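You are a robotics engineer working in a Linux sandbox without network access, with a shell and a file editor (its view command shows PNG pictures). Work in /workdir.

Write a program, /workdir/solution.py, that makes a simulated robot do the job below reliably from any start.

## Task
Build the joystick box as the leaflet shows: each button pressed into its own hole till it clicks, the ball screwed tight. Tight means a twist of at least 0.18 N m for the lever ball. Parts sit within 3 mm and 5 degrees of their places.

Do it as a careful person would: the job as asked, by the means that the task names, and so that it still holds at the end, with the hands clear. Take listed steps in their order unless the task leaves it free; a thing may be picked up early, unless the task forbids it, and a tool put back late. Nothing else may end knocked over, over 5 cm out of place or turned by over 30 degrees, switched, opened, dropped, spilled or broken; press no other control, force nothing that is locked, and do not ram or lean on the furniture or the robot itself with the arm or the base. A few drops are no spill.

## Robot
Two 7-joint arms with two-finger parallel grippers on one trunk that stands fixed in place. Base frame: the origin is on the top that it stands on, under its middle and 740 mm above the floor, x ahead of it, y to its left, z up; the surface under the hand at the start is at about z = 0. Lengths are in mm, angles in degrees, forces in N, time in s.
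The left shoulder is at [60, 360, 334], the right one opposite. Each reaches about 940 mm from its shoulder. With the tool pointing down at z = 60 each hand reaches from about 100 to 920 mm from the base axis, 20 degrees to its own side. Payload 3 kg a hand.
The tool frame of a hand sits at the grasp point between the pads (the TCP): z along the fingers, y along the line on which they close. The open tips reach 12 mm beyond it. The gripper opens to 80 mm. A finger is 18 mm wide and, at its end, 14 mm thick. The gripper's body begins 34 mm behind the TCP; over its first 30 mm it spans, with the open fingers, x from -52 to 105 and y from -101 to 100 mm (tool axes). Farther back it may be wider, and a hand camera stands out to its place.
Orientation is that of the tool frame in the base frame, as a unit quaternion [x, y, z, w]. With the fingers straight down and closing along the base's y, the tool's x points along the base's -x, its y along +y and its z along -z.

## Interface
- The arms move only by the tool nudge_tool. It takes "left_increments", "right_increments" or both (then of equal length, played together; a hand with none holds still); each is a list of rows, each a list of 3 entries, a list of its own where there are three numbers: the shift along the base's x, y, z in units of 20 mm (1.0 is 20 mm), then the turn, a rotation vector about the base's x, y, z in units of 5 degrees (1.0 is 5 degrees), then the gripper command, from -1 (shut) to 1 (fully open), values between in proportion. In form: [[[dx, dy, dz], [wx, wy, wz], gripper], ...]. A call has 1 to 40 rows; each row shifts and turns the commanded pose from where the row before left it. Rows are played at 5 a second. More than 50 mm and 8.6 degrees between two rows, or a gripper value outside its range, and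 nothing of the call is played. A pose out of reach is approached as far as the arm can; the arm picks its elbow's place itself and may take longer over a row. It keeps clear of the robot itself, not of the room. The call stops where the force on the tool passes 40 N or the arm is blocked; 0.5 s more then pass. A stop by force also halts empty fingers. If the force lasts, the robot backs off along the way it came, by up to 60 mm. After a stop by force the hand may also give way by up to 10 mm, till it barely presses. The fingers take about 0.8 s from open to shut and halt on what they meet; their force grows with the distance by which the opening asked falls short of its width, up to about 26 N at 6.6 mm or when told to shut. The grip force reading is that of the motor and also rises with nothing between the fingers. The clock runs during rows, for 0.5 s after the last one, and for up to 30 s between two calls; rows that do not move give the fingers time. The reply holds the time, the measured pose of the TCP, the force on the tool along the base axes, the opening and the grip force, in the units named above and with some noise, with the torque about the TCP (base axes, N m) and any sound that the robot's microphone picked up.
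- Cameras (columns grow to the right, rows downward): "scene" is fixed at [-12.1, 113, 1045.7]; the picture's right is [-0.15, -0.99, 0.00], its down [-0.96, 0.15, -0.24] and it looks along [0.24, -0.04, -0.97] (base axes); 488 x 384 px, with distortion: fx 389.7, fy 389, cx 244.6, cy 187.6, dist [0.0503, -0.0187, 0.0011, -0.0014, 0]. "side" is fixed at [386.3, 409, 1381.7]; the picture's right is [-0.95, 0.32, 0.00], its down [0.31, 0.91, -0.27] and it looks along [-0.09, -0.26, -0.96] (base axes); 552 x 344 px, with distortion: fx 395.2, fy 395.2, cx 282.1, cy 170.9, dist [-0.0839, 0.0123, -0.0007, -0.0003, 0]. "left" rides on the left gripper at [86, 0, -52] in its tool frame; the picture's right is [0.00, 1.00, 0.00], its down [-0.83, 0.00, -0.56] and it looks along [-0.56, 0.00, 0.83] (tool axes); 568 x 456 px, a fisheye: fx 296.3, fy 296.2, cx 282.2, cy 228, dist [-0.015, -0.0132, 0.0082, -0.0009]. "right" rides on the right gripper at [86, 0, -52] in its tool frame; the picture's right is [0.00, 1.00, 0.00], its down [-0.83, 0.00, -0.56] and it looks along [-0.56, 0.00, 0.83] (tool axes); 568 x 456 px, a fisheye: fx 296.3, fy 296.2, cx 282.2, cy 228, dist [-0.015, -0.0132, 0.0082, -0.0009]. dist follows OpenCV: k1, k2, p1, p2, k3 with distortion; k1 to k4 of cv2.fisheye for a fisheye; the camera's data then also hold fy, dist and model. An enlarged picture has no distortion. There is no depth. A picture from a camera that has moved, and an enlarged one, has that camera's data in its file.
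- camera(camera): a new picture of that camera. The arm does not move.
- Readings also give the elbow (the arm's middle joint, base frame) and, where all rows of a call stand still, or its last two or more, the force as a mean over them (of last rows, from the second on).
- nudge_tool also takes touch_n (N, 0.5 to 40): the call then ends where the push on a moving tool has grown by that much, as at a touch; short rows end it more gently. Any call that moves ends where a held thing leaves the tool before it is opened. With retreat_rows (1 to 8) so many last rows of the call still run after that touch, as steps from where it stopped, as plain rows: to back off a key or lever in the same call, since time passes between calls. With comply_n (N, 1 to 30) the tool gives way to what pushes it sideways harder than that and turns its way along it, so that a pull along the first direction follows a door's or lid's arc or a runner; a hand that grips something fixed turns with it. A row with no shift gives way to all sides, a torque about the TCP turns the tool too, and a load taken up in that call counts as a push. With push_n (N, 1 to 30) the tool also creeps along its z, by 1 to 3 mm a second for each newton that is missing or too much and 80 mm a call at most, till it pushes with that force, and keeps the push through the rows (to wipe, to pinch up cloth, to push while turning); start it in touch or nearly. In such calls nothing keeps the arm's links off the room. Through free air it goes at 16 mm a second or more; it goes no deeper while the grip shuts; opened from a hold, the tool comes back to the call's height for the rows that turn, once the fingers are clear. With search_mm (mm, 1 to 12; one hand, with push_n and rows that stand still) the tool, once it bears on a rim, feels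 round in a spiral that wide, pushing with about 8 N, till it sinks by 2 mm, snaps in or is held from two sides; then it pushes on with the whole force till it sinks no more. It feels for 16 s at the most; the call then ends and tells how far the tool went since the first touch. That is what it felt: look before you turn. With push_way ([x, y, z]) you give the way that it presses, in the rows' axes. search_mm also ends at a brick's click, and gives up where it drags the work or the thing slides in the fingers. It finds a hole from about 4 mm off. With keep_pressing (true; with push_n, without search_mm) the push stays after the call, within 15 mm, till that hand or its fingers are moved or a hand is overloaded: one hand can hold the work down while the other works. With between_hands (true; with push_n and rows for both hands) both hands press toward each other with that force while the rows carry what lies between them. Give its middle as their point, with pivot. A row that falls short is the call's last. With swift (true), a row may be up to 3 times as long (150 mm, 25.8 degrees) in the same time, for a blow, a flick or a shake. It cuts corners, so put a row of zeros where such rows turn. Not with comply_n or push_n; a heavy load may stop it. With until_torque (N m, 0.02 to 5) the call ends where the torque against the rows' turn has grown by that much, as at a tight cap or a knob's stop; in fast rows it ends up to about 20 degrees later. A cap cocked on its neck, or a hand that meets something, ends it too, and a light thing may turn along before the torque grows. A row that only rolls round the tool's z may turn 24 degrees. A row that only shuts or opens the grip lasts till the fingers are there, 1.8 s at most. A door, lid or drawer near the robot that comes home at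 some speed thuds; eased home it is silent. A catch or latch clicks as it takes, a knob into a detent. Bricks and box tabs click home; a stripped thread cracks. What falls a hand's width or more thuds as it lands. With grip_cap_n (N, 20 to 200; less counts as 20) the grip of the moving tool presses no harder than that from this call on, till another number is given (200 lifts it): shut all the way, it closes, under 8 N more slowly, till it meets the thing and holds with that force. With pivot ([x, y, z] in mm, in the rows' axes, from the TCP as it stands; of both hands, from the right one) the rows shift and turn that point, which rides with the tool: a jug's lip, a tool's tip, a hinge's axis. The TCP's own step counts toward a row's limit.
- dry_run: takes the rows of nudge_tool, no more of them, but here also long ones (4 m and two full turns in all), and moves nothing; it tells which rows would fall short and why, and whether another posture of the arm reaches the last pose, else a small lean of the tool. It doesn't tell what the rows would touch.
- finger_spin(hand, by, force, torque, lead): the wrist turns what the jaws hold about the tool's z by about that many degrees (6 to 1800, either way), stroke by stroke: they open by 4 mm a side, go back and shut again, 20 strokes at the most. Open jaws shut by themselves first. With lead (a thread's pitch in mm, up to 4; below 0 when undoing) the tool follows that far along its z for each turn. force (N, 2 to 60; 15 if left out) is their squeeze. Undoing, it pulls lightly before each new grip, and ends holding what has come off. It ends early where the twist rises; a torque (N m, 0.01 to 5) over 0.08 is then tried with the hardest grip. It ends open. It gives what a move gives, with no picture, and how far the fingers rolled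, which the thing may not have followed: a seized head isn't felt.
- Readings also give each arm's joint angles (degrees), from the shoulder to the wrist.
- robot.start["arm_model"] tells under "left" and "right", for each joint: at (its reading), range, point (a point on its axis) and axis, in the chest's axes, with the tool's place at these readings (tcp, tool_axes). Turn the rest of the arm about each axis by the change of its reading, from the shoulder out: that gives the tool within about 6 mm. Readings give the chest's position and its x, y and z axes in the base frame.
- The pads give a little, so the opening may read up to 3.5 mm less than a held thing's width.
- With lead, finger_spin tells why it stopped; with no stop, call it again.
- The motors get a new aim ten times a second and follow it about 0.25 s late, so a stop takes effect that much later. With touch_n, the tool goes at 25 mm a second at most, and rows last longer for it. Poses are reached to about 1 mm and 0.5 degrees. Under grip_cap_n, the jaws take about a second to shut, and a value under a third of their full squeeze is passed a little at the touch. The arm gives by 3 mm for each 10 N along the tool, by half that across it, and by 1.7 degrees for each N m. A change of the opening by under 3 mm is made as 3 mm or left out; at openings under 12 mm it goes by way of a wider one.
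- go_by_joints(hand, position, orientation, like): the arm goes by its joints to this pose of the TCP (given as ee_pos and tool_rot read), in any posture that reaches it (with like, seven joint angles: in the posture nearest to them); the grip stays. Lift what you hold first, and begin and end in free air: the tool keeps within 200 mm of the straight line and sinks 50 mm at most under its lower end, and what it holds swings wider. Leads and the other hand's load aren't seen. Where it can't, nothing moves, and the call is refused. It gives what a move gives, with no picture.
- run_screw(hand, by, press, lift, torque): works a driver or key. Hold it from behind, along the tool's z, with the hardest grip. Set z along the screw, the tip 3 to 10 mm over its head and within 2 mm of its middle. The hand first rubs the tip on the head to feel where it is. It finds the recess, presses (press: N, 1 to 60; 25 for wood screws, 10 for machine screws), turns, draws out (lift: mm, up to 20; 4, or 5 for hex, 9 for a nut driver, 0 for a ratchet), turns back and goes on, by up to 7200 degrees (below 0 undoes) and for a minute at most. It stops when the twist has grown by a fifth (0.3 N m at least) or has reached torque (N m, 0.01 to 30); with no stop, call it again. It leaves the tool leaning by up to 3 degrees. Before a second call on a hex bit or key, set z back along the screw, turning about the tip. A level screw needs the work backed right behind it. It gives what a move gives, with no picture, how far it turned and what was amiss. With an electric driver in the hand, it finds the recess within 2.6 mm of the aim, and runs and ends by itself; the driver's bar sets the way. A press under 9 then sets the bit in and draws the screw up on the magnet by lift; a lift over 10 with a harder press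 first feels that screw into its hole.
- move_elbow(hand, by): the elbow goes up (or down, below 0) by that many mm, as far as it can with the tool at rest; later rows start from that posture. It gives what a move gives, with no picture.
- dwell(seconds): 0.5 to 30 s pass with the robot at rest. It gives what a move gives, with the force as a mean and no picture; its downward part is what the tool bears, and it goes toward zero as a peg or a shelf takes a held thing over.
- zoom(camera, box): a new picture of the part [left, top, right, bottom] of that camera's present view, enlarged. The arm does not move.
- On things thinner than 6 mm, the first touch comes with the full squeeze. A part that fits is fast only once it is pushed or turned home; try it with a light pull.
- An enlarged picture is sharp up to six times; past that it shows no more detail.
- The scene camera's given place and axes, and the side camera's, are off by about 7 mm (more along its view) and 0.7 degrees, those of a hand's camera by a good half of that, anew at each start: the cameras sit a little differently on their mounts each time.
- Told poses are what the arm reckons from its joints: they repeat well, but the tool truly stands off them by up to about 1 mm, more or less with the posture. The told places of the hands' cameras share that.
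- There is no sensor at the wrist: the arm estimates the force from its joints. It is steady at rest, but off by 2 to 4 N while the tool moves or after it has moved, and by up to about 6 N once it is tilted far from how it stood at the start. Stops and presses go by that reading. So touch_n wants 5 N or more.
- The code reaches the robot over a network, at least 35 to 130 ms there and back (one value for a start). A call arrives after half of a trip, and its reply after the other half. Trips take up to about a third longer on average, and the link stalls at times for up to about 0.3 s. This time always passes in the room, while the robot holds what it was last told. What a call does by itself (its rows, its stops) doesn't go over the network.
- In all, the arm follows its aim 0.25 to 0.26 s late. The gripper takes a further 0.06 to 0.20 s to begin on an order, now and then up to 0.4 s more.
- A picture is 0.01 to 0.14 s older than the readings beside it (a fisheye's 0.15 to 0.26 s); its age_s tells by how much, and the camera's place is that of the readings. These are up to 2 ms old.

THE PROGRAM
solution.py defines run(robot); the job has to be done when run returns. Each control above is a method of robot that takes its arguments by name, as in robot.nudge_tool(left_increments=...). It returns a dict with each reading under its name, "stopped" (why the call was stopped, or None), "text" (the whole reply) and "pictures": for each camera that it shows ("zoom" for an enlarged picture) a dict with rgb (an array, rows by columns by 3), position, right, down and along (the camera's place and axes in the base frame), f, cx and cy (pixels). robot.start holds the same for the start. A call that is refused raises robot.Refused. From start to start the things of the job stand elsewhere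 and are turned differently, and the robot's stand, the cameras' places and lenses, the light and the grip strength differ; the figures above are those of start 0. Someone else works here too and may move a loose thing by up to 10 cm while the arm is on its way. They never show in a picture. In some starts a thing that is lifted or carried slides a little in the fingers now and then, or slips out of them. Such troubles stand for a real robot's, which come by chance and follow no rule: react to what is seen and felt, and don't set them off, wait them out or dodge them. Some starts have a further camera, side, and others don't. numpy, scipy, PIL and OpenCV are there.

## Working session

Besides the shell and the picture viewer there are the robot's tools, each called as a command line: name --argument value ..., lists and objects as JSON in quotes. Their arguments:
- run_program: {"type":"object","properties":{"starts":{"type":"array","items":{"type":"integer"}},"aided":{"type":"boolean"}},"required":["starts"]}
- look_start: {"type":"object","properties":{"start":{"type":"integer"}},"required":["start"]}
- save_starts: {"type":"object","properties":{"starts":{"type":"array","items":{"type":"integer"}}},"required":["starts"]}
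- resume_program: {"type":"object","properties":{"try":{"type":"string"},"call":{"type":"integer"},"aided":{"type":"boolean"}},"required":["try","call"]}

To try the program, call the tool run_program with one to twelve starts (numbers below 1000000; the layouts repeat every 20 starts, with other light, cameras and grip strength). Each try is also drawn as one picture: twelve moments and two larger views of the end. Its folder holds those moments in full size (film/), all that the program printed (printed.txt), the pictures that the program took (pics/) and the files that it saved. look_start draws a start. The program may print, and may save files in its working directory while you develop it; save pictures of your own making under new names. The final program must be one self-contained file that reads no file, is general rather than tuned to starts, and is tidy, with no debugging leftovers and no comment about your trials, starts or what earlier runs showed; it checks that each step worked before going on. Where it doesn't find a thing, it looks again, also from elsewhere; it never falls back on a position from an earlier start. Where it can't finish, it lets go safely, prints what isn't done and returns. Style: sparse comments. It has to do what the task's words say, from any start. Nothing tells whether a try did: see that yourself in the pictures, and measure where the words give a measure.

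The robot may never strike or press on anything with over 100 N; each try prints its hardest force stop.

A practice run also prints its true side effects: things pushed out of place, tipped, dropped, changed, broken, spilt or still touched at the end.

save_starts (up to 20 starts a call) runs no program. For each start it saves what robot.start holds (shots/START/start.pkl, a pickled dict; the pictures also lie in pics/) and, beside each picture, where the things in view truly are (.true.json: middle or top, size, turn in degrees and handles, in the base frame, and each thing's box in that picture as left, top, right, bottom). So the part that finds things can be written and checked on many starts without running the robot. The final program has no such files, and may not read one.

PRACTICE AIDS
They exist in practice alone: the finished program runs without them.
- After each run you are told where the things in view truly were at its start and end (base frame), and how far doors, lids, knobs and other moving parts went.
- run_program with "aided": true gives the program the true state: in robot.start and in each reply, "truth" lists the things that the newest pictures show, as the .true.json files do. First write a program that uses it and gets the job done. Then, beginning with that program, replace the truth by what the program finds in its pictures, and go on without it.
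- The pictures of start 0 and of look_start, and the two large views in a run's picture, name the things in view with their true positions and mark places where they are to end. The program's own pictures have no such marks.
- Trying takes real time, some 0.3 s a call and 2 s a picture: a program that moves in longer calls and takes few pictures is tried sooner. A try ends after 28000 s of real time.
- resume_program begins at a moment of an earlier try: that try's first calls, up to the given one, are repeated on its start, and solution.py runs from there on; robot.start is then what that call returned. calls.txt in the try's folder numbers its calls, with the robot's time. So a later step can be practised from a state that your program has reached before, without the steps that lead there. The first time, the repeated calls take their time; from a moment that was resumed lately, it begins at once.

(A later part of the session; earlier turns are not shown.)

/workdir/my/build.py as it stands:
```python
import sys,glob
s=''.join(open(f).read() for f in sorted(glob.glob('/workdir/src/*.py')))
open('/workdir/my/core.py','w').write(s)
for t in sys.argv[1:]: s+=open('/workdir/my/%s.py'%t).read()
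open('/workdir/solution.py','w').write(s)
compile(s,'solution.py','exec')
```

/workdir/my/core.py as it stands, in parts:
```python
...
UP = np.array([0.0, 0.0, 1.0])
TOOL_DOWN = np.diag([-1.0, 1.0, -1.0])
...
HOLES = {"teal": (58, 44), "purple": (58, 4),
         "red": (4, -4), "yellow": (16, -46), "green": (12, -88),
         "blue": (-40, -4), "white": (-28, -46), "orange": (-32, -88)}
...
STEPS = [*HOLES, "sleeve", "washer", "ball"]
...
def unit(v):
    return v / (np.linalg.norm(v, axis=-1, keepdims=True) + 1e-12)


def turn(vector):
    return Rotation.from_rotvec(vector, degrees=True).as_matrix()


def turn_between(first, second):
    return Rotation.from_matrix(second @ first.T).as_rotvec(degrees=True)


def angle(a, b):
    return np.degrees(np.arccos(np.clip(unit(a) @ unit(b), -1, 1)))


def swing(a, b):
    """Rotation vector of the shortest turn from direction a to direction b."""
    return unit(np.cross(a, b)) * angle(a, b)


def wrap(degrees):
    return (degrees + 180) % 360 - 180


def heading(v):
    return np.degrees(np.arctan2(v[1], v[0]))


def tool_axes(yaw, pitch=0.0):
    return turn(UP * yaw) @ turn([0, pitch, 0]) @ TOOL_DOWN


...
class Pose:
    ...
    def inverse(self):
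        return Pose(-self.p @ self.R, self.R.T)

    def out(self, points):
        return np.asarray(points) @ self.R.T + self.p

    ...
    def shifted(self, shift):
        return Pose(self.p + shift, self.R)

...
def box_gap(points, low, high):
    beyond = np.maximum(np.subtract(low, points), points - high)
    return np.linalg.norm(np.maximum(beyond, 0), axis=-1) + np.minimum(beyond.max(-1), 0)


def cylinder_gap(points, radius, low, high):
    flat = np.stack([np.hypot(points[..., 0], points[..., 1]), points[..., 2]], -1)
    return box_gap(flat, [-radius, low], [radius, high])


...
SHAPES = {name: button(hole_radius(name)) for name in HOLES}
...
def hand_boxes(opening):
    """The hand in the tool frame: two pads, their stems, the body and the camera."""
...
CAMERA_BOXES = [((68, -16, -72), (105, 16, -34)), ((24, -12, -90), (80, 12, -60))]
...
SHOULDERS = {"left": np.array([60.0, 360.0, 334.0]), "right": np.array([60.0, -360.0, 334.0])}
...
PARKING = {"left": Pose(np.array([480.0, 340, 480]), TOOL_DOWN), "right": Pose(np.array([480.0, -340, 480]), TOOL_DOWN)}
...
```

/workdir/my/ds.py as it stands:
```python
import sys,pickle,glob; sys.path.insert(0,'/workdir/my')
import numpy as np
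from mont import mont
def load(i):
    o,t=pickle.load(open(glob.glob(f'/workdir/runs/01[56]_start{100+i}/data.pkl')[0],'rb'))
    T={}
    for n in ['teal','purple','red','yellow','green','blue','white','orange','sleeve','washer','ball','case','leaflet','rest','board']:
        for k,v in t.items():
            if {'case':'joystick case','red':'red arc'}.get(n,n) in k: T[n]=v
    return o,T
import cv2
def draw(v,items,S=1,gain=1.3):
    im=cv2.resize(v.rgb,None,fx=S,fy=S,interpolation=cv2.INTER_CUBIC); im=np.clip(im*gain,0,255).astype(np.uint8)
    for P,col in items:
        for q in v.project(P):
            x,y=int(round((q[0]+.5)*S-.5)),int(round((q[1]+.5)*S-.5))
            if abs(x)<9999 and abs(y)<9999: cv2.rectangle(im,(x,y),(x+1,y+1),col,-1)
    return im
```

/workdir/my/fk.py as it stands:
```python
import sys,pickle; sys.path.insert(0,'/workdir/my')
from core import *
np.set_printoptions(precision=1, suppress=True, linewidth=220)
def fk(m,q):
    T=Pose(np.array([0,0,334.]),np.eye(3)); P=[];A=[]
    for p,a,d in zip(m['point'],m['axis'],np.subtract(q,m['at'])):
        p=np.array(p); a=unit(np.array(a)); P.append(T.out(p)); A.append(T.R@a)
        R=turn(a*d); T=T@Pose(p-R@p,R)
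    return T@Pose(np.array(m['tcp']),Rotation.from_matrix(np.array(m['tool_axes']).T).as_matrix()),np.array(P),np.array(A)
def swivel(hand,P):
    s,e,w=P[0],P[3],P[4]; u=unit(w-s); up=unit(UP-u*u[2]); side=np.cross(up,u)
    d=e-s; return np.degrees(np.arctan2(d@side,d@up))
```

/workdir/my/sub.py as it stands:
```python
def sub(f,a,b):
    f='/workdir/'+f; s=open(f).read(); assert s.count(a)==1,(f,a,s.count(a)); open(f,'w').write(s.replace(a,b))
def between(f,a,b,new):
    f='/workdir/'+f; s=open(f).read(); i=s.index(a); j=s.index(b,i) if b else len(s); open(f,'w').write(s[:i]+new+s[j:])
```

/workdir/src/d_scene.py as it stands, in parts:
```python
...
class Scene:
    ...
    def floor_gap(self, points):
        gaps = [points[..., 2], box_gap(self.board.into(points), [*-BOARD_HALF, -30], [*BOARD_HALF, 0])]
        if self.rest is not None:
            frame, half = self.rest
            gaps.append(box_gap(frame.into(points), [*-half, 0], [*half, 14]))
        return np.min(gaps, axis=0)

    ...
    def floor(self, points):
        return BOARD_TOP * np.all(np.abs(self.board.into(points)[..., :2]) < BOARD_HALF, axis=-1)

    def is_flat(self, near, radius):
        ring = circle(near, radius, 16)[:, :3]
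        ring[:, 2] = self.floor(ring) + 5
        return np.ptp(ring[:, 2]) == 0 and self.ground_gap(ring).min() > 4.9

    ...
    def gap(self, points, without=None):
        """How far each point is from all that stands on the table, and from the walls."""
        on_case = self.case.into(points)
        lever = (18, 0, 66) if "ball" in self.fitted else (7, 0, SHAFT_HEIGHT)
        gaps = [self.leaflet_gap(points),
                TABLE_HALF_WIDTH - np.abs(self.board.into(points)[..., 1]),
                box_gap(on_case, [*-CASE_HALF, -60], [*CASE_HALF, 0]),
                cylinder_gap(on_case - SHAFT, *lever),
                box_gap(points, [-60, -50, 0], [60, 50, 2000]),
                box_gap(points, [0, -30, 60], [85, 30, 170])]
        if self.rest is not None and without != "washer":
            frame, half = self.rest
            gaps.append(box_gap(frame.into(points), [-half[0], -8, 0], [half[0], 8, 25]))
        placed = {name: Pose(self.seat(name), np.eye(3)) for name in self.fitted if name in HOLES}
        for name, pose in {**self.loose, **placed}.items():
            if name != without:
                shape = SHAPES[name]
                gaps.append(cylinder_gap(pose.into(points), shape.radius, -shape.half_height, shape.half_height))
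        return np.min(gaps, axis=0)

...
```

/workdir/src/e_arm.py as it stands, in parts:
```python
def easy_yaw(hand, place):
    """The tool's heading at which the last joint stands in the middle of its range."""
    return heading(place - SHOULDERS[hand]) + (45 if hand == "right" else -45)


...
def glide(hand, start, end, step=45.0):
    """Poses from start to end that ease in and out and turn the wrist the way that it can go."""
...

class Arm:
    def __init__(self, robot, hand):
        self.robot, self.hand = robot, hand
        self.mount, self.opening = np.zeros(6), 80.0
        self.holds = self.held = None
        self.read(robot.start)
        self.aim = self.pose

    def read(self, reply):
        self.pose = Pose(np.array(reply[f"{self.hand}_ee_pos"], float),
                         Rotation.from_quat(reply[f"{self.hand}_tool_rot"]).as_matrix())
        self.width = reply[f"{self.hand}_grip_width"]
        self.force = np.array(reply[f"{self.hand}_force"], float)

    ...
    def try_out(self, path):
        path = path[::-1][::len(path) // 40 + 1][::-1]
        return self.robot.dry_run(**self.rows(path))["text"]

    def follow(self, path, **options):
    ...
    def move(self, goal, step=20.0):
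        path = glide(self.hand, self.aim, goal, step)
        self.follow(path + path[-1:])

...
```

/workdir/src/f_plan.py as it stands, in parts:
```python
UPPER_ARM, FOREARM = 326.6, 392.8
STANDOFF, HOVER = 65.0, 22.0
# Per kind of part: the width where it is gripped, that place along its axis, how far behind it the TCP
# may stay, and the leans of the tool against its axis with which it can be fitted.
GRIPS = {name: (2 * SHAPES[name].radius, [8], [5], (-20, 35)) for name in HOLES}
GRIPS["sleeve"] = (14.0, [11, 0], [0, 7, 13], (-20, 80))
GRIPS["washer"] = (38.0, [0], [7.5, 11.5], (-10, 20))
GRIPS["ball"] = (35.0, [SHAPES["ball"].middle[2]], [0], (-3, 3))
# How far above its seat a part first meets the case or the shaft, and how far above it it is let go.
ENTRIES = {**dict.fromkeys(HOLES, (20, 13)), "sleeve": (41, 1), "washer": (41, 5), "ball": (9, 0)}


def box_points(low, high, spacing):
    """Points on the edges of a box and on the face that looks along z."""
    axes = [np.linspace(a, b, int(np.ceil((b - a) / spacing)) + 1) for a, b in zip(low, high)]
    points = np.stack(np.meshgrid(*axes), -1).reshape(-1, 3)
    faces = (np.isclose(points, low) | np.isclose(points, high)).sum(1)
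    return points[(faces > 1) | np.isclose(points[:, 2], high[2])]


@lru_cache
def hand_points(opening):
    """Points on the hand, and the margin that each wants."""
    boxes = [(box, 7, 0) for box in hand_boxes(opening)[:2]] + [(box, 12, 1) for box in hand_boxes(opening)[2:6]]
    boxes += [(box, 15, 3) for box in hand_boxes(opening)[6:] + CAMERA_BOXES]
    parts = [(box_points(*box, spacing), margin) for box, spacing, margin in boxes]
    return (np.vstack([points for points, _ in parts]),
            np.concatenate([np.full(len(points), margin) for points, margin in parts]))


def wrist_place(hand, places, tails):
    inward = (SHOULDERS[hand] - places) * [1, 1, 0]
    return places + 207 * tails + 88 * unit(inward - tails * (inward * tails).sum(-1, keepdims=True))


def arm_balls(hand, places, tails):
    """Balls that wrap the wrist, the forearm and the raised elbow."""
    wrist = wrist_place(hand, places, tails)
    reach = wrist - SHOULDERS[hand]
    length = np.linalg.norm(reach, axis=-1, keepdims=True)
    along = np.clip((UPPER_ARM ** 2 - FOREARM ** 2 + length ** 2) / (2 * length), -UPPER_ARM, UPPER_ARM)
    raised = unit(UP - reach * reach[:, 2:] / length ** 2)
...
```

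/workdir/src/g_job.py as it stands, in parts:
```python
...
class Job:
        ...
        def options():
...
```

View /workdir/runs/019_start3/film.png

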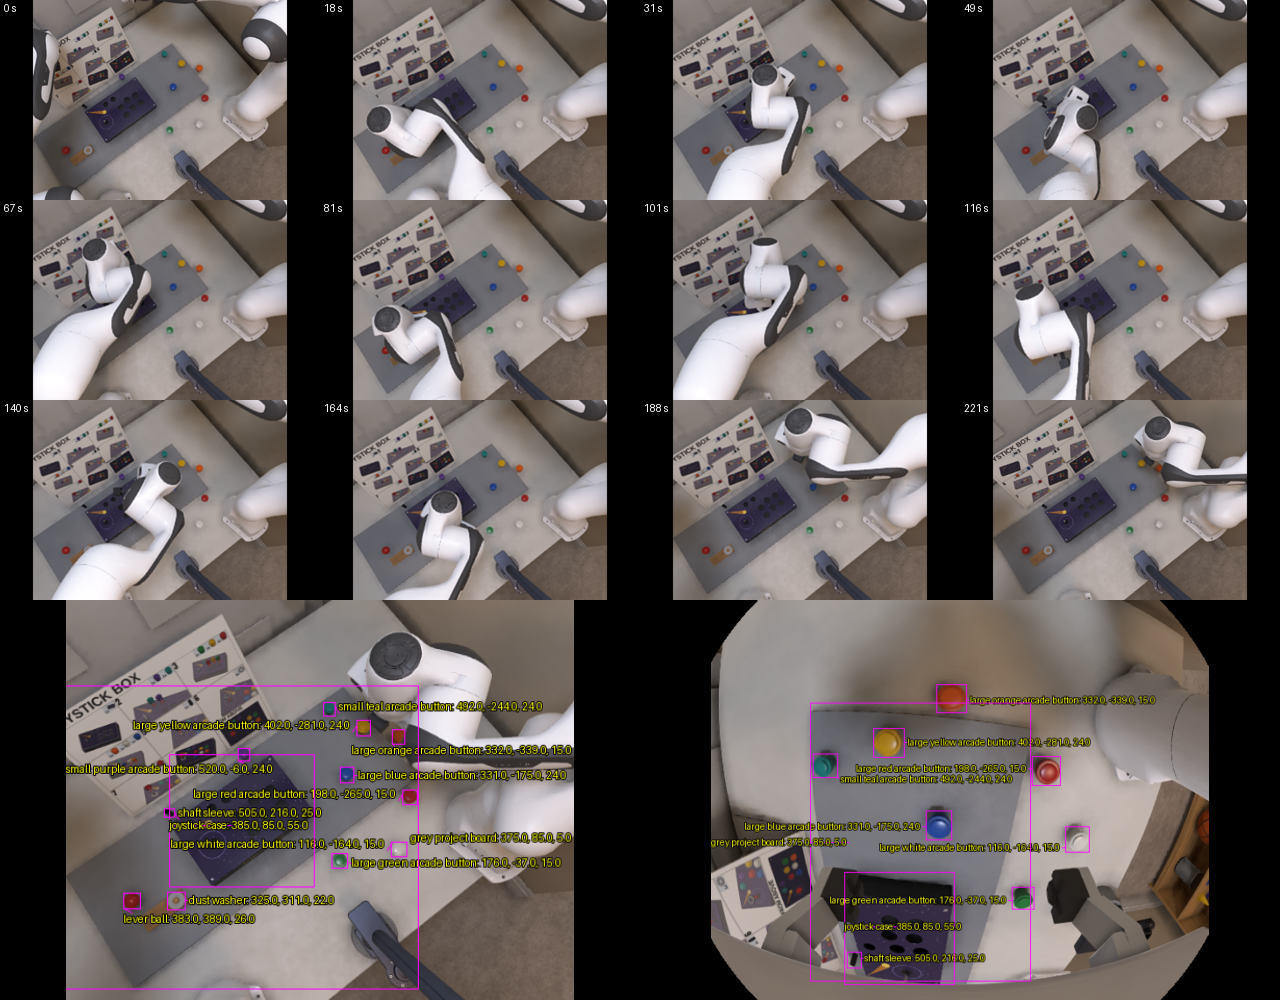

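```bash
cd /workdir
cd my && python3 - <<'E'
from sub import *
sub('src/e_arm.py','''class Arm:
    def __init__(self, robot, hand):
        self.robot, self.hand = robot, hand
''','''def stacked(poses):
    return np.array([pose.p for pose in poses]), np.array([pose.R for pose in poses])


class Chain:
    """The joints of an arm. The robot turns them as little as it can, so their angles can be foreseen."""

    def __init__(self, start, hand):
        model, chest = start["arm_model"][hand], Pose(np.array(start["chest position"]), np.array(start["chest axes"]).T)
        self.at, (self.low, self.high) = np.array(model["at"]), np.array(model["range"]).T
        self.low[3] = 40
        self.points, self.axes = chest.out(model["point"]), unit(model["axis"] @ chest.R.T)
        self.tool = chest @ Pose(np.array(model["tcp"]), turn(Rotation.from_matrix(model["tool_axes"]).as_rotvec(degrees=True)).T)

    def frames(self, angles):
        """For each posture: the joints' points and axes, and the tool's place and axes."""
        turns = turn(((angles - self.at).T[..., None] * self.axes[:, None]).reshape(-1, 3)).reshape(7, -1, 3, 3)
        rotation, shift, points, axes = np.eye(3)[None], np.zeros((len(angles), 3)), [], []
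        for point, axis, step in zip(self.points, self.axes, turns):
            points.append(rotation @ point + shift)
            rotation = rotation @ step
            axes.append(rotation @ axis)
            shift = points[-1] - rotation @ point
        return np.stack(points, 1), np.stack(axes, 1), rotation @ self.tool.p + shift, rotation @ self.tool.R

    def step(self, angles, places, tools):
        """Turns the joints towards these tool poses. Also gives how far off the tool was."""
        points, axes, place, tool = self.frames(angles)
        miss = np.c_[(places - place) / 1000, Rotation.from_matrix(tools @ tool.transpose(0, 2, 1)).as_rotvec()]
        size = np.linalg.norm(miss * [4, 4, 4, 1, 1, 1], axis=1)
        slopes = np.concatenate([np.cross(axes, place[:, None] - points) / 1000, axes], -1)
        pull = np.linalg.solve(slopes.transpose(0, 2, 1) @ slopes + 1e-4 * np.eye(6), miss[..., None])
        return angles + np.degrees(slopes @ pull)[..., 0] / np.maximum(1, size / 0.4)[:, None], size

    def track(self, angles, path):
        """The postures along a path."""
        postures = [angles[None]]
        for pose in path:
            postures.append(self.step(self.step(postures[-1], pose.p, pose.R)[0], pose.p, pose.R)[0])
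        return np.vstack(postures)

    def postures(self, poses):
        """A posture with the elbow up for each pose, or NaN if there is none."""
        places, tools = stacked(poses)
        angles = np.tile([0.0, -10, 0, 135, 0, 55, -45], (len(poses), 1))
        angles[:, 0] = self.axes[0, 2] * heading((places - self.points[0]).T)
        for _ in range(14):
            angles, miss = self.step(angles, places, tools)
        angles[:, 6] = wrap(angles[:, 6] + 45) - 45
        return np.where(miss[:, None] < 0.01, angles, np.nan)

    def margins(self, angles):
        return np.minimum(angles - self.low, self.high - angles)

    def balls(self, angles):
        """Centres and radii of balls that wrap the elbow, the forearm and the wrist."""
        points, axes, _, _ = self.frames(angles)
        elbow, wrist, inward = points[:, 3], points[:, 5], self.axes[0, 2] * axes[:, 5]
        forearm = wrist + 200 * unit(elbow - wrist)
        centres = [elbow + 45 * axes[:, 3], elbow - 45 * axes[:, 3], forearm, wrist, wrist + 65 * inward,
                   (forearm + wrist) / 2 + 55 * inward]
        return np.stack(centres, 1), np.array([62, 62, 75, 70, 68, 68])


class Arm:
    def __init__(self, robot, hand):
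        self.robot, self.hand, self.chain = robot, hand, Chain(robot.start, hand)
''')
sub('src/e_arm.py','''        self.width = reply[f"{self.hand}_grip_width"]
''','''        self.angles = np.array(reply[f"{self.hand}_joint angles"], float)
        self.width = reply[f"{self.hand}_grip_width"]
''')
sub('src/e_arm.py','''turn(Rotation.from_matrix(model["tool_axes"]).as_rotvec(degrees=True)).T)''','''Rotation.from_matrix(model["tool_axes"]).as_matrix().T)''')
E
cat > t_wall.py <<'E'

import pickle
def run(robot):
    rng = np.random.default_rng(2); D = []
    arms = {h: Arm(robot, h) for h in SHOULDERS}; a = arms['right']; WALL = WALLY
    home = Pose(np.array([450., -200, 300]), TOOL_DOWN)
    for b in arms.values(): b.move(Pose(np.r_[b.pose.p[:2], 400], b.pose.R), 45)
    arms['left'].move(PARKING['left'], 45); a.move(home, 45)
    def gap(q):
        c, r = a.chain.balls(q); return (c[..., 1] - WALL - r)
    n = 0
    for k in range(3000):
        p = np.array([rng.uniform(200, 450), rng.uniform(-330, 0), rng.uniform(150, 380)])
        goal = Pose(p, tool_axes(easy_yaw('right', p) + rng.uniform(-130, 130), rng.uniform(-20, 45)))
        path = glide('right', a.aim, goal, 20); q = a.chain.track(a.angles, path); g = gap(q)
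        if a.chain.margins(q).min() < 4 or not -70 < g[-1, :2].min() < -35 or g[:, 2:].min() < 0: continue
        if (q[-1, 1] < -25) != n % 2: continue
        if 'fall short' in a.try_out(path): continue
        first = int(np.argmax(g[1:, :2].min(1) < 8)); done = []
        try:
            if first: a.follow(path[:first]); done += path[:first]
            for pose in path[first:]:
                half = glide('right', a.aim, pose, 7)
                a.follow(half + half[-1:]); done.append(pose); D.append((0, a.angles))
        except Trouble as t:
            D.append((1, a.angles)); print(np.round(a.angles), np.round(gap(a.angles[None])[0]), str(t)[45:80])
        try:
            a.follow(done[::-1]); a.move(home, 45); r = robot.move_elbow(hand='right', by=100); a.read(r)
        except Trouble as t: print('back', t); break
        n += 1
        if n >= 12: break
    pickle.dump(({k: v for k, v in robot.start.items() if k != 'pictures'}, D), open('wall.pkl', 'wb'))
WALLY = -501
E
python3 build.py t_wall
```

```text
(no output)
```

run_program --starts '[0]'

```text
start 0: the program ran to its end; ended at 53 s after 32 calls; force stops 0; side effects: none; picture: runs/020_start0/film.png
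truly, at the start (base frame, mm): shaft sleeve middle [448.0, 341.0, 25.0], turned 175.0 degrees; dust washer middle [325.0, 361.0, 22.0], turned 90.0 degrees; large red arcade button middle [227.0, -95.0, 24.0], turned -146.0 degrees; large yellow arcade button middle [409.0, -63.0, 24.0], turned -78.0 degrees; large green arcade button middle [262.0, -32.0, 24.0], turned 108.0 degrees; large blue arcade button middle [430.0, -226.0, 24.0], turned -93.0 degrees; large white arcade button middle [113.0, -128.0, 15.0], turned 81.0 degrees; large orange arcade button middle [487.0, -134.0, 24.0], turned -144.0 degrees; small teal arcade button middle [317.0, -281.0, 13.0], turned 169.0 degrees; small purple arcade button middle [524.0, -57.0, 24.0], turned -83.0 degrees; lever ball middle [348.0, 472.0, 26.0], turned 154.0 degrees; joystick box leaflet middle [650.0, 135.0, 133.0], turned -90.0 degrees; joystick case middle [385.0, 135.0, 55.0], turned -90.0 degrees; peg rest middle [325.0, 395.0, 17.0], turned -90.0 degrees; grey project board middle [375.0, 135.0, 5.0], turned -90.0 degrees
truly, at the end (base frame, mm): shaft sleeve middle [448.0, 341.0, 25.0], turned 175.0 degrees; dust washer middle [325.0, 361.0, 22.0], turned 90.0 degrees; large red arcade button middle [227.0, -95.0, 24.0], turned -146.0 degrees; large yellow arcade button middle [409.0, -63.0, 24.0], turned -78.0 degrees; large green arcade button middle [262.0, -32.0, 24.0], turned 108.0 degrees; large blue arcade button middle [430.0, -226.0, 24.0], turned -93.0 degrees; large white arcade button middle [113.0, -128.0, 15.0], turned 81.0 degrees; large orange arcade button middle [487.0, -134.0, 24.0], turned -144.0 degrees; small teal arcade button middle [317.0, -281.0, 13.0], turned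 169.0 degrees; small purple arcade button middle [524.0, -57.0, 24.0], turned -83.0 degrees; lever ball middle [348.0, 472.0, 26.0], turned 154.0 degrees; joystick case middle [385.0, 135.0, 55.0], turned -90.0 degrees; joystick box leaflet middle [650.0, 135.0, 133.0], turned -90.0 degrees
[  34.  -22.  -16.  160.    1.   55. -114.] [ 78.  -7.  83. 151. 214. 173.] ocked; the commanded pose is now th
[ 42. -33.  -2. 162.   6.  55. -74.] [ 42. -26. 108. 231. 285. 218.] ocked (forearm on something outside
```

```bash
cd /workdir; cat runs/020_start0/printed.txt; cat runs/020_start0/calls.txt | tr '\n' ';'; cd my; cat > e3.py <<'E'
from fk import *
import sys
S,D=pickle.load(open(sys.argv[1],'rb')); ch=Chain(S,'right')
for b,q in D:
    c,r=ch.balls(q[None]); P,A,p,R=ch.frames(q[None])
    print(b,q.round(),P[0,3].round(),A[0,3].round(2)*100,(c[0,:2,1]+float(sys.argv[2])-r[:2]).round(),p[0].round())
S=pickle.load(open('/workdir/shots/3/start.pkl','rb')); ch=Chain(S,'right'); q=np.array([[42,-46,10,162,-20,62,-87.]]); c,r=ch.balls(q); print(c[0,:2],c[0,:2,1]+551-62)
E
python3 e3.py ../runs/020_start0/wall.pkl 501
```

```text
[  34.  -22.  -16.  160.    1.   55. -114.] [ 78.  -7.  83. 151. 214. 173.] ocked; the commanded pose is now th
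[ 42. -33.  -2. 162.   6.  55. -74.] [ 42. -26. 108. 231. 285. 218.] ocked (forearm on something outside
1 1.8 s nudge_tool;2 3.6 s nudge_tool;3 5.3 s nudge_tool;4 7.9 s nudge_tool;5 9.8 s dry_run;6 12.2 s nudge_tool;7 13.5 s nudge_tool;8 14.9 s nudge_tool;9 16.3 s nudge_tool;10 17.7 s nudge_tool;11 19.0 s nudge_tool;12 20.4 s nudge_tool;13 21.8 s nudge_tool;14 23.2 s nudge_tool;15 24.6 s nudge_tool;16 26.0 s nudge_tool;17 27.9 s nudge_tool;18 32.2 s nudge_tool;19 33.2 s nudge_tool;20 34.1 s move_elbow;21 34.3 s dry_run;22 36.7 s nudge_tool;23 38.3 s nudge_tool;24 40.0 s nudge_tool;25 41.5 s nudge_tool;26 43.1 s nudge_tool;27 44.7 s nudge_tool;28 46.3 s nudge_tool;29 47.9 s nudge_tool;30 51.5 s nudge_tool;31 52.4 s nudge_tool;32 53.3 s move_elbow;0 [ 28. -21.  -8. 152.   1.  55. -42.] [  31. -389.  658.] [-36.  93.   5.] [92.  8.] [ 405. -220.  254.]
0 [ 30. -22.  -9. 153.   1.  55. -49.] [  31. -391.  658.] [-36.  93.   6.] [90.  6.] [ 401. -222.  250.]
0 [ 31. -22. -11. 154.   0.  55. -57.] [  32. -394.  658.] [-35.  93.   7.] [86.  3.] [ 395. -225.  244.]
0 [ 32. -22. -12. 155.   0.  55. -64.] [  33. -397.  657.] [-35.  93.   8.] [84.  0.] [ 390. -227.  238.]
0 [ 33. -22. -13. 156.   0.  55. -72.] [  32. -400.  657.] [-35.  93.   9.] [81. -3.] [ 385. -229.  234.]
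0 [ 34. -22. -15. 156.   0.  55. -79.] [  35. -403.  657.] [-34.  94.  10.] [78. -6.] [ 380. -232.  228.]
0 [ 35. -22. -16. 157.  -0.  55. -86.] [  35. -406.  656.] [-34.  94.  11.] [76. -9.] [ 375. -235.  223.]
0 [ 36. -22. -18. 158.  -0.  55. -94.] [  36. -408.  656.] [-33.  94.  12.] [ 73. -11.] [ 369. -237.  218.]
0 [  37.  -23.  -19.  159.   -1.   54. -101.] [  37. -411.  656.] [-33.  94.  13.] [ 70. -15.] [ 364. -239.  213.]
0 [  38.  -23.  -21.  160.   -1.   54. -108.] [  39. -414.  655.] [-32.  94.  14.] [ 67. -17.] [ 358. -242.  207.]
1 [  34.  -22.  -16.  160.    1.   55. -114.] [  37. -404.  657.] [-31.  94.  11.] [78. -7.] [ 356. -244.  204.]
0 [ 29. -28.   3. 155.   6.  56. -37.] [  -8. -393.  652.] [-52.  85.  -2.] [84.  7.] [ 359. -164.  273.]
0 [ 31. -29.   2. 156.   6.  55. -43.] [ -10. -399.  651.] [-54.  84.  -2.] [77.  2.] [ 349. -159.  270.]
0 [ 34. -30.   1. 158.   6.  55. -50.] [ -12. -406.  649.] [-56.  83.  -1.] [70. -4.] [ 338. -156.  267.]
0 [ 36. -31.   0. 159.   6.  55. -56.] [ -14. -412.  648.] [-59.  81.  -0.] [ 63. -10.] [ 327. -151.  264.]
0 [ 38. -31.  -1. 160.   6.  56. -62.] [ -13. -418.  647.] [-61.  80.   1.] [ 57. -15.] [ 317. -147.  261.]
0 [ 40. -32.  -1. 161.   6.  55. -68.] [ -14. -425.  645.] [-63.  78.   1.] [ 49. -21.] [ 306. -143.  259.]
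1 [ 42. -33.  -2. 162.   6.  55. -74.] [ -13. -431.  644.] [-65.  76.   2.] [ 42. -26.] [ 296. -139.  255.]
[[-110.4 -434.5  606.5]
 [ -43.1 -493.1  617.7]] [54.5 -4.1]
```

```bash
cd /workdir
cd my && python3 - <<'E'
from sub import *
sub('src/e_arm.py','np.array([62, 62, 75, 70, 68, 68])','np.array([56, 56, 75, 70, 68, 68])')
sub('src/d_scene.py','''                box_gap(points, [0, -30, 60], [85, 30, 170])]
''','''                box_gap(points, [0, -30, 60], [85, 30, 170]),
                *(cylinder_gap(points - shoulder, 98, -400, 60) for shoulder in SHOULDERS.values())]
''')
open('/workdir/src/f_plan.py','w').write('''

STANDOFF, HOVER = 65.0, 22.0
DIRECT, STANDING, LAYING = 0, 8, 16


@dataclass
class Handling:
    """How a kind of part is gripped and fitted. Leans are the tool's against the part's axis."""
    width: float
    grips: tuple  # places along the part's axis
    backs: tuple  # how far behind that place the TCP may stay
    fitting_leans: tuple
    standing_tilts: tuple  # it comes to stand if it is let go with these tilts
    lying_tilts: tuple
    entry: float  # heights over the seat: where it meets the case or the shaft,
    inside: float  # where it is surely guided,
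    releases: tuple  # and where it may be let go


HANDLING = {name: Handling(2 * SHAPES[name].radius, (8,), (5,), (-20, 35), (0, 7, 14, 20), (83,), 20, 16.5, (13,))
            for name in HOLES}
HANDLING["sleeve"] = Handling(14, (11, 0), (0, 7, 13), (-20, 80), (0, 7), (90,), 41, 25, (1, 12, 22))
HANDLING["washer"] = Handling(38, (0,), (7.5, 11.5), (-10, 20), (0, 7), (), 41, 28, (5, 8, 12))
HANDLING["ball"] = Handling(35, (SHAPES["ball"].middle[2],), (0,), (-3, 3), (0, 7), (), 9, 6.5, (0,))


def open_width(name):
    return HANDLING[name].width + 12


def box_points(low, high, spacing):
    """Points on the edges of a box and on the face that looks along z."""
    axes = [np.linspace(a, b, int(np.ceil((b - a) / spacing)) + 1) for a, b in zip(low, high)]
    points = np.stack(np.meshgrid(*axes), -1).reshape(-1, 3)
    faces = (np.isclose(points, low) | np.isclose(points, high)).sum(1)
    return points[(faces > 1) | np.isclose(points[:, 2], high[2])]


@lru_cache
def hand_points(opening):
    """Points on the hand and in the wrist behind it, and the margin that each wants."""
    boxes = [(box, 7, 0) for box in hand_boxes(opening)[:2]] + [(box, 12, 1) for box in hand_boxes(opening)[2:6]]
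    boxes += [(box, 15, 3) for box in hand_boxes(opening)[6:] + CAMERA_BOXES]
    parts = [(box_points(*box, spacing), margin) for box, spacing, margin in boxes]
    parts += [(-behind * UP[None], radius) for behind, radius in ((135, 50), (175, 55), (215, 68), (260, 68))]
    return (np.vstack([points for points, _ in parts]),
            np.concatenate([np.full(len(points), margin) for points, margin in parts]))


def clearance(scene, points, margins, without=None):
    """The floor is known well, so its gap counts fourfold."""
    return np.minimum(scene.gap(points, without) - margins, 4 * (scene.floor_gap(points) - margins)).min(1)


def room(scene, poses, opening, without=None, load=()):
    """The clearance of the hand and its load at each pose."""
    places, axes = stacked(poses)
    points, margins = hand_points(round(opening))
    points, margins = np.vstack([points, *load]), np.r_[margins, np.zeros(len(load))]
    return clearance(scene, places[:, None] + points @ axes.transpose(0, 2, 1), margins, without)


def burdens(scene, arm, tools, opening, without=None, least=1.5):
    """How awkward and how cramped each tool pose is; endless where it cannot be taken."""
    angles = arm.chain.postures(tools)
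    margins = arm.chain.margins(angles)
    usable = np.flatnonzero(margins.min(1) > 3)
    costs = np.full(len(tools), np.inf)
    if len(usable):
        angles, margins, tools = angles[usable], margins[usable], [tools[i] for i in usable]
        for_arm, for_hand = clearance(scene, *arm.chain.balls(angles)), room(scene, tools, opening, without)
        cost = (1.5 * ((angles[:, 6] + 45) / 100) ** 2 + np.array([angle(tool.axis, -UP) for tool in tools]) / 30
                + np.maximum(0, 12 - margins).sum(1) / 3 + np.maximum(0, 104 - angles[:, 3]) / 25
                + np.maximum(0, 20 - for_arm) / 10 + 0.7 * np.maximum(0, 10 - for_hand))
        costs[usable] = np.where((for_arm > 0) & (for_hand > least), cost, np.inf)
    return costs


def cheapest(costs, options):
    return [options[i] for i in np.argsort(costs) if np.isfinite(costs[i])]


def turning(arm, tools):
    return np.array([np.linalg.norm(turn_between(arm.aim.R, tool.R)) for tool in tools])


def ways_out(scene, hand, pose):
    """A pose itself, and poses ever farther out in the open from it."""
    def in_the_open(height, reach):
        place = np.r_[np.clip(pose.p[0], 260, scene.leaflet.p[0] - 60), pose.p[1], 0]
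        shoulder = SHOULDERS[hand] * [1, 1, 0]
        place = shoulder + unit(place - shoulder) * max(reach, np.linalg.norm(place - shoulder))
        return place + UP * max(height, pose.p[2])

    return [pose, Pose(np.r_[pose.p[:2], max(150, pose.p[2])], pose.R), Pose(in_the_open(160, 340), pose.R),
            Pose(in_the_open(260, 400), pose.R), Pose(in_the_open(280, 430), turn(swing(pose.axis, -UP)) @ pose.R)]


def can_follow(scene, arm, path):
    """Whether the joints stay in their ranges and the links in the clear."""
    angles = arm.chain.track(arm.angles, path)
    gaps, margins = clearance(scene, *arm.chain.balls(angles)), arm.chain.margins(angles).min(1)
    return gaps.min() > min(0, gaps[0] - 2) and margins.min() > min(1.5, margins[0] - 0.5)


def find_route(scene, arm, stops):
    """A clear path that the arm can follow to the first of the stops, if it can go on to the others too."""
    hand, ends = arm.hand, [arm.aim, stops[0]]
    load = arm.held.out(SHAPES[arm.holds].skin[::3]) if arm.holds else ()
    opening = arm.width if arm.holds else arm.opening
    spare = room(scene, ends, opening, load=load) - 2
    corners = [corner for end in ends for corner in ways_out(scene, hand, end)]
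    onward = [pose for a, b in zip(stops, stops[1:]) for pose in glide(hand, a, b)]

    @lru_cache
    def is_clear(a, b):
        poses = glide(hand, corners[a], corners[b], 20)
        needed = [gap + 0.1 * np.linalg.norm(stacked(poses)[0] - end.p, axis=1) for gap, end in zip(spare, ends)]
        return np.all(room(scene, poses, opening, load=load) >= np.minimum(np.min(needed, axis=0), 18))

    tried = -1
    for i, j in sorted(product(range(5), repeat=2), key=sum):
        legs = [(a, b) for a, b in ((0, i), (i, 5 + j), (5 + j, 5))
                if np.linalg.norm(corners[a].p - corners[b].p) > 1 or a < 5 <= b]
        if min(i, j) <= tried or not all(is_clear(*leg) for leg in legs):
            continue
        path = [pose for a, b in legs for pose in glide(hand, corners[a], corners[b], 30 if arm.holds else 45)]
        if can_follow(scene, arm, path + onward):
            verdict = arm.try_out(path + onward)
            if "fall short" not in verdict:
                return path
            if "no clear posture" in verdict:
                break
            tried = max(1, min(i, j))
    return None


def grasp_cost(how, lean):
    """A part is fitted as it is gripped, or stood up first, or even laid down handier before that."""
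    if how.fitting_leans[0] <= lean <= how.fitting_leans[1]:
        return DIRECT + abs(lean) / 12
    excess = max(0, -25 - lean, lean - 50)
    return STANDING + excess / 6 if excess <= how.standing_tilts[-1] else LAYING


def grasps(name, part):
    """The ways to grip a part, as cost and tool pose."""
    how, is_upright = HANDLING[name], angle(part.axis, UP) < 10
    for axis in (part.axis, -part.axis) if name == "sleeve" else (part.axis,):
        across = unit(np.cross(UP, axis + [1e-4, 0, 0]))
        frame = np.c_[np.cross(across, axis), across, axis]
        for yaw, lean in product(range(0, 360, 15), range(-130, 131, 10 if is_upright else 5)):
            axes = frame @ tool_axes(yaw, lean)
            if axes[2, 2] < -0.55 and abs(axes[2, 1]) < 0.36:
                for (i, grip), (j, back) in product(enumerate(how.grips), enumerate(how.backs)):
                    yield (grasp_cost(how, lean) + 6 * abs(axes[2, 1]) + i + j,
                           Pose(part.p + axis * grip - axes[:, 2] * back, axes))
    if name in HOLES and abs(part.axis[2]) < 0.3:
        for end, lean in product((1, -1), range(-20, 51, 10)):
            across = unit(np.cross(UP, end * part.axis))
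            axes = np.c_[-across, end * part.axis, np.cross(end * part.axis, across)] @ tool_axes(0, lean)
            yield LAYING + 1, Pose(part.p - axes[:, 2] * 5, axes)


def rank_grasps(scene, arms, name, part):
    """Grasps with room for the hand, best first, as cost, arm and tool pose. The first arm is preferred."""
    costs, tools = zip(*sorted(grasps(name, part), key=lambda grasp: grasp[0]))
    for count in (500, len(tools)):
        totals = np.concatenate([costs[:count] + burdens(scene, arm, tools[:count], open_width(name), name) + 0.7 * i
                                 for i, arm in enumerate(arms)])
        if np.isfinite(totals).sum() > 20 or count >= len(tools):
            break
    return cheapest(totals, [(total, *option) for total, option in zip(totals, product(arms, tools[:count]))])


def backed(tool, by):
    return tool.shifted(-by * tool.axis)


def holding_at(held, place, yaw, tilt=0.0):
    """The tool's pose that has a held part's middle at a place and its axis tilted by that much."""
    upright = swing(TOOL_DOWN @ held.axis, UP)
    axes = turn(UP * yaw) @ turn(upright - unit(upright) * tilt) @ TOOL_DOWN
    return Pose(place - axes @ held.p, axes)


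def lean_in_hand(held):
    """The pitch that the tool needs to have a held part upright."""
    return np.copysign(angle(held.axis, -UP), held.axis[0])


def free_places(scene, near):
    """Flat places with room all round, the handiest first."""
    grid = np.array([[x, y, 0.0] for x in range(200, 500, 30) for y in range(-350, 460, 30)])
    grid[:, 2] = scene.floor(grid)
    gaps = scene.gap(grid + UP * 15)
    reach = np.min([np.linalg.norm((grid - shoulder)[:, :2], axis=1) for shoulder in SHOULDERS.values()], axis=0)
    cost = 0.3 * np.linalg.norm(grid - near, axis=1) + 5 * np.maximum(0, 110 - gaps) + 2 * np.maximum(0, 350 - reach)
    places = []
    for i in np.argsort(cost):
        if gaps[i] > 40 and scene.is_flat(grid[i], 36) and all(np.linalg.norm(grid[i] - at) > 50 for at in places):
            places.append(grid[i])
    return places[:8]


def placings(scene, arm, arms):
    """Tool poses that stand the held part on a free place, then those that lay it down for a better grasp."""
    name, how = arm.holds, HANDLING[arm.holds]
    places, tips = free_places(scene, arm.pose.p), hand_points(round(open_width(name)))[0][:80]
    for tilt in how.standing_tilts + how.lying_tilts:
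        lying, tool = tilt in how.lying_tilts, holding_at(arm.held, np.zeros(3), 0, tilt)
        rise = max(-(tool @ arm.held).out(SHAPES[name].skin)[:, 2].min(), 1.5 - tool.out(tips)[:, 2].min())
        yaws = range(0, 360, 30 if lying else 15)
        tools = [holding_at(arm.held, place + UP * rise, yaw, tilt) for place in places for yaw in yaws]
        costs = burdens(scene, arm, tools, open_width(name), least=4) + turning(arm, tools) / 150
        tools = cheapest(costs + np.arange(len(tools)) // len(yaws) * 0.6, tools)
        if lying:
            regrasps = [rank_grasps(scene, arms, name, tool @ arm.held) for tool in tools[:16]]
            tools = cheapest([ranked[0][0] + i / 8 if ranked else np.inf for i, ranked in enumerate(regrasps)], tools)
        yield from tools[:8]
''')
E
cat > p1.py <<'E'
from ds import *; from core import *; import time
S=pickle.load(open('scenes.pkl','rb')); F=pickle.load(open('fits.pkl','rb'))
class R: start=pickle.load(open('/workdir/shots/0/start.pkl','rb'))
arms=[Arm(R,h) for h in ('right','left')]
for i in map(int,sys.argv[1:]) if sys.argv[1:] else range(20):
    sc=S[i]; sc.loose={r[1]:r[2] for r in F if r[0]==i}; s=f'L{i} '; t0=time.time()
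    for n in STEPS:
        part=sc.loose[n]; g=rank_grasps(sc,arms,n,part)
        if not g: s+=f'{n}({part.p[0]:.0f},{part.p[1]:.0f},t{angle(part.axis,UP):.0f}/{heading(part.axis):.0f}):NONE| '
        else:
            c,h,t=g[0]; lean=lean_in_hand(t.inverse()@part); gap=room(sc,[t],open_width(n),n)[0]
            if c>4: s+=f'{n}({part.p[0]:.0f},{part.p[1]:.0f},t{angle(part.axis,UP):.0f}):{h.hand[0]} l{lean:.0f} g{gap:.0f} c{c:.0f} n{len(g)}| '
        del sc.loose[n]; sc.fitted.append(n)
    print(s,f'{time.time()-t0:.0f}s')
E
python3 - <<'E'
import re
s=open('/workdir/src/g_job.py').read()
print(len(s))
E
python3 build.py; time python3 p1.py
```

```text
17143
L0 teal(317,-280,t86):r l60 g14 c14 n50|  5s
L1 red(210,-261,t0):l l-20 g9 c5 n6| blue(432,-344,t83):r l60 g28 c12 n43| orange(256,-345,t83):l l85 g2 c32 n2|  5s
L2 red(137,-215,t0):l l-20 g5 c9 n17|  5s
L3 red(197,-263,t0):l l-20 g17 c4 n34| white(117,-162,t0):r l30 g12 c7 n22|  5s
L4 white(145,-214,t0):l l-20 g6 c8 n19| washer(276,361,t0):l l10 g12 c4 n42| ball(300,477,t0):l l10 g8 c10 n57|  5s
L5 red(194,-145,t83):r l95 g12 c19 n12| yellow(440,-344,t83):r l60 g29 c12 n34|  5s
L6 red(246,-398,t0):r l30 g17 c7 n27| white(108,-231,t0):r l50 g2 c18 n1|  5s
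L7 red(194,-154,t83):r l-75 g20 c16 n24| white(196,-260,t83):r l125 g13 c20 n4|  5s
L8 white(90,-135,t0):r l30 g11 c7 n11|  6s
L9 red(156,-236,t0):l l-20 g10 c5 n2| yellow(301,-445,t83):r l60 g19 c14 n17| green(198,-220,t83):r l125 g23 c18 n10|  5s
L10 purple(459,-90,t0):r l10 g6 c4 n22| red(192,-285,t0):l l-20 g14 c5 n22| green(130,-34,t0):r l40 g8 c11 n9| white(151,-130,t83):r l120 g25 c18 n12|  5s
L11 blue(403,-288,t80):r l55 g20 c12 n59|  5s
L12 purple(501,106,t0):r l20 g3 c9 n4| red(209,-293,t21):l l-30 g10 c13 n23| white(166,-202,t0):l l-20 g40 c5 n38|  5s
L13 red(199,-288,t83/180):NONE| yellow(350,-435,t83):r l60 g29 c13 n27| ball(354,373,t0):l l-0 g14 c4 n209|  5s
L14 teal(243,-353,t83/-86):NONE| red(149,-270,t83/179):NONE| white(68,-171,t0):r l50 g7 c14 n1| ball(290,437,t0):l l10 g8 c12 n62|  5s
L15 white(140,-188,t0):r l30 g16 c7 n29| sleeve(535,241,t64):l l-75 g10 c22 n49| ball(276,459,t0):l l10 g8 c11 n66|  8s
L16 red(196,-207,t83/-176):NONE| orange(195,-249,t83):r l125 g19 c19 n5|  5s
L17 red(111,-209,t0):r l50 g17 c12 n7| green(155,16,t82/-174):NONE|  5s
L18 yellow(219,-289,t0):l l-20 g20 c4 n37| green(116,62,t0):r l50 g13 c10 n11| white(139,-237,t0):r l50 g6 c13 n9|  5s
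L19 red(107,-191,t0):r l50 g35 c10 n8| ball(267,447,t0):l l10 g9 c11 n58|  5s
real	1m48.305s
user	1m45.183s
sys	0m1.740s
```

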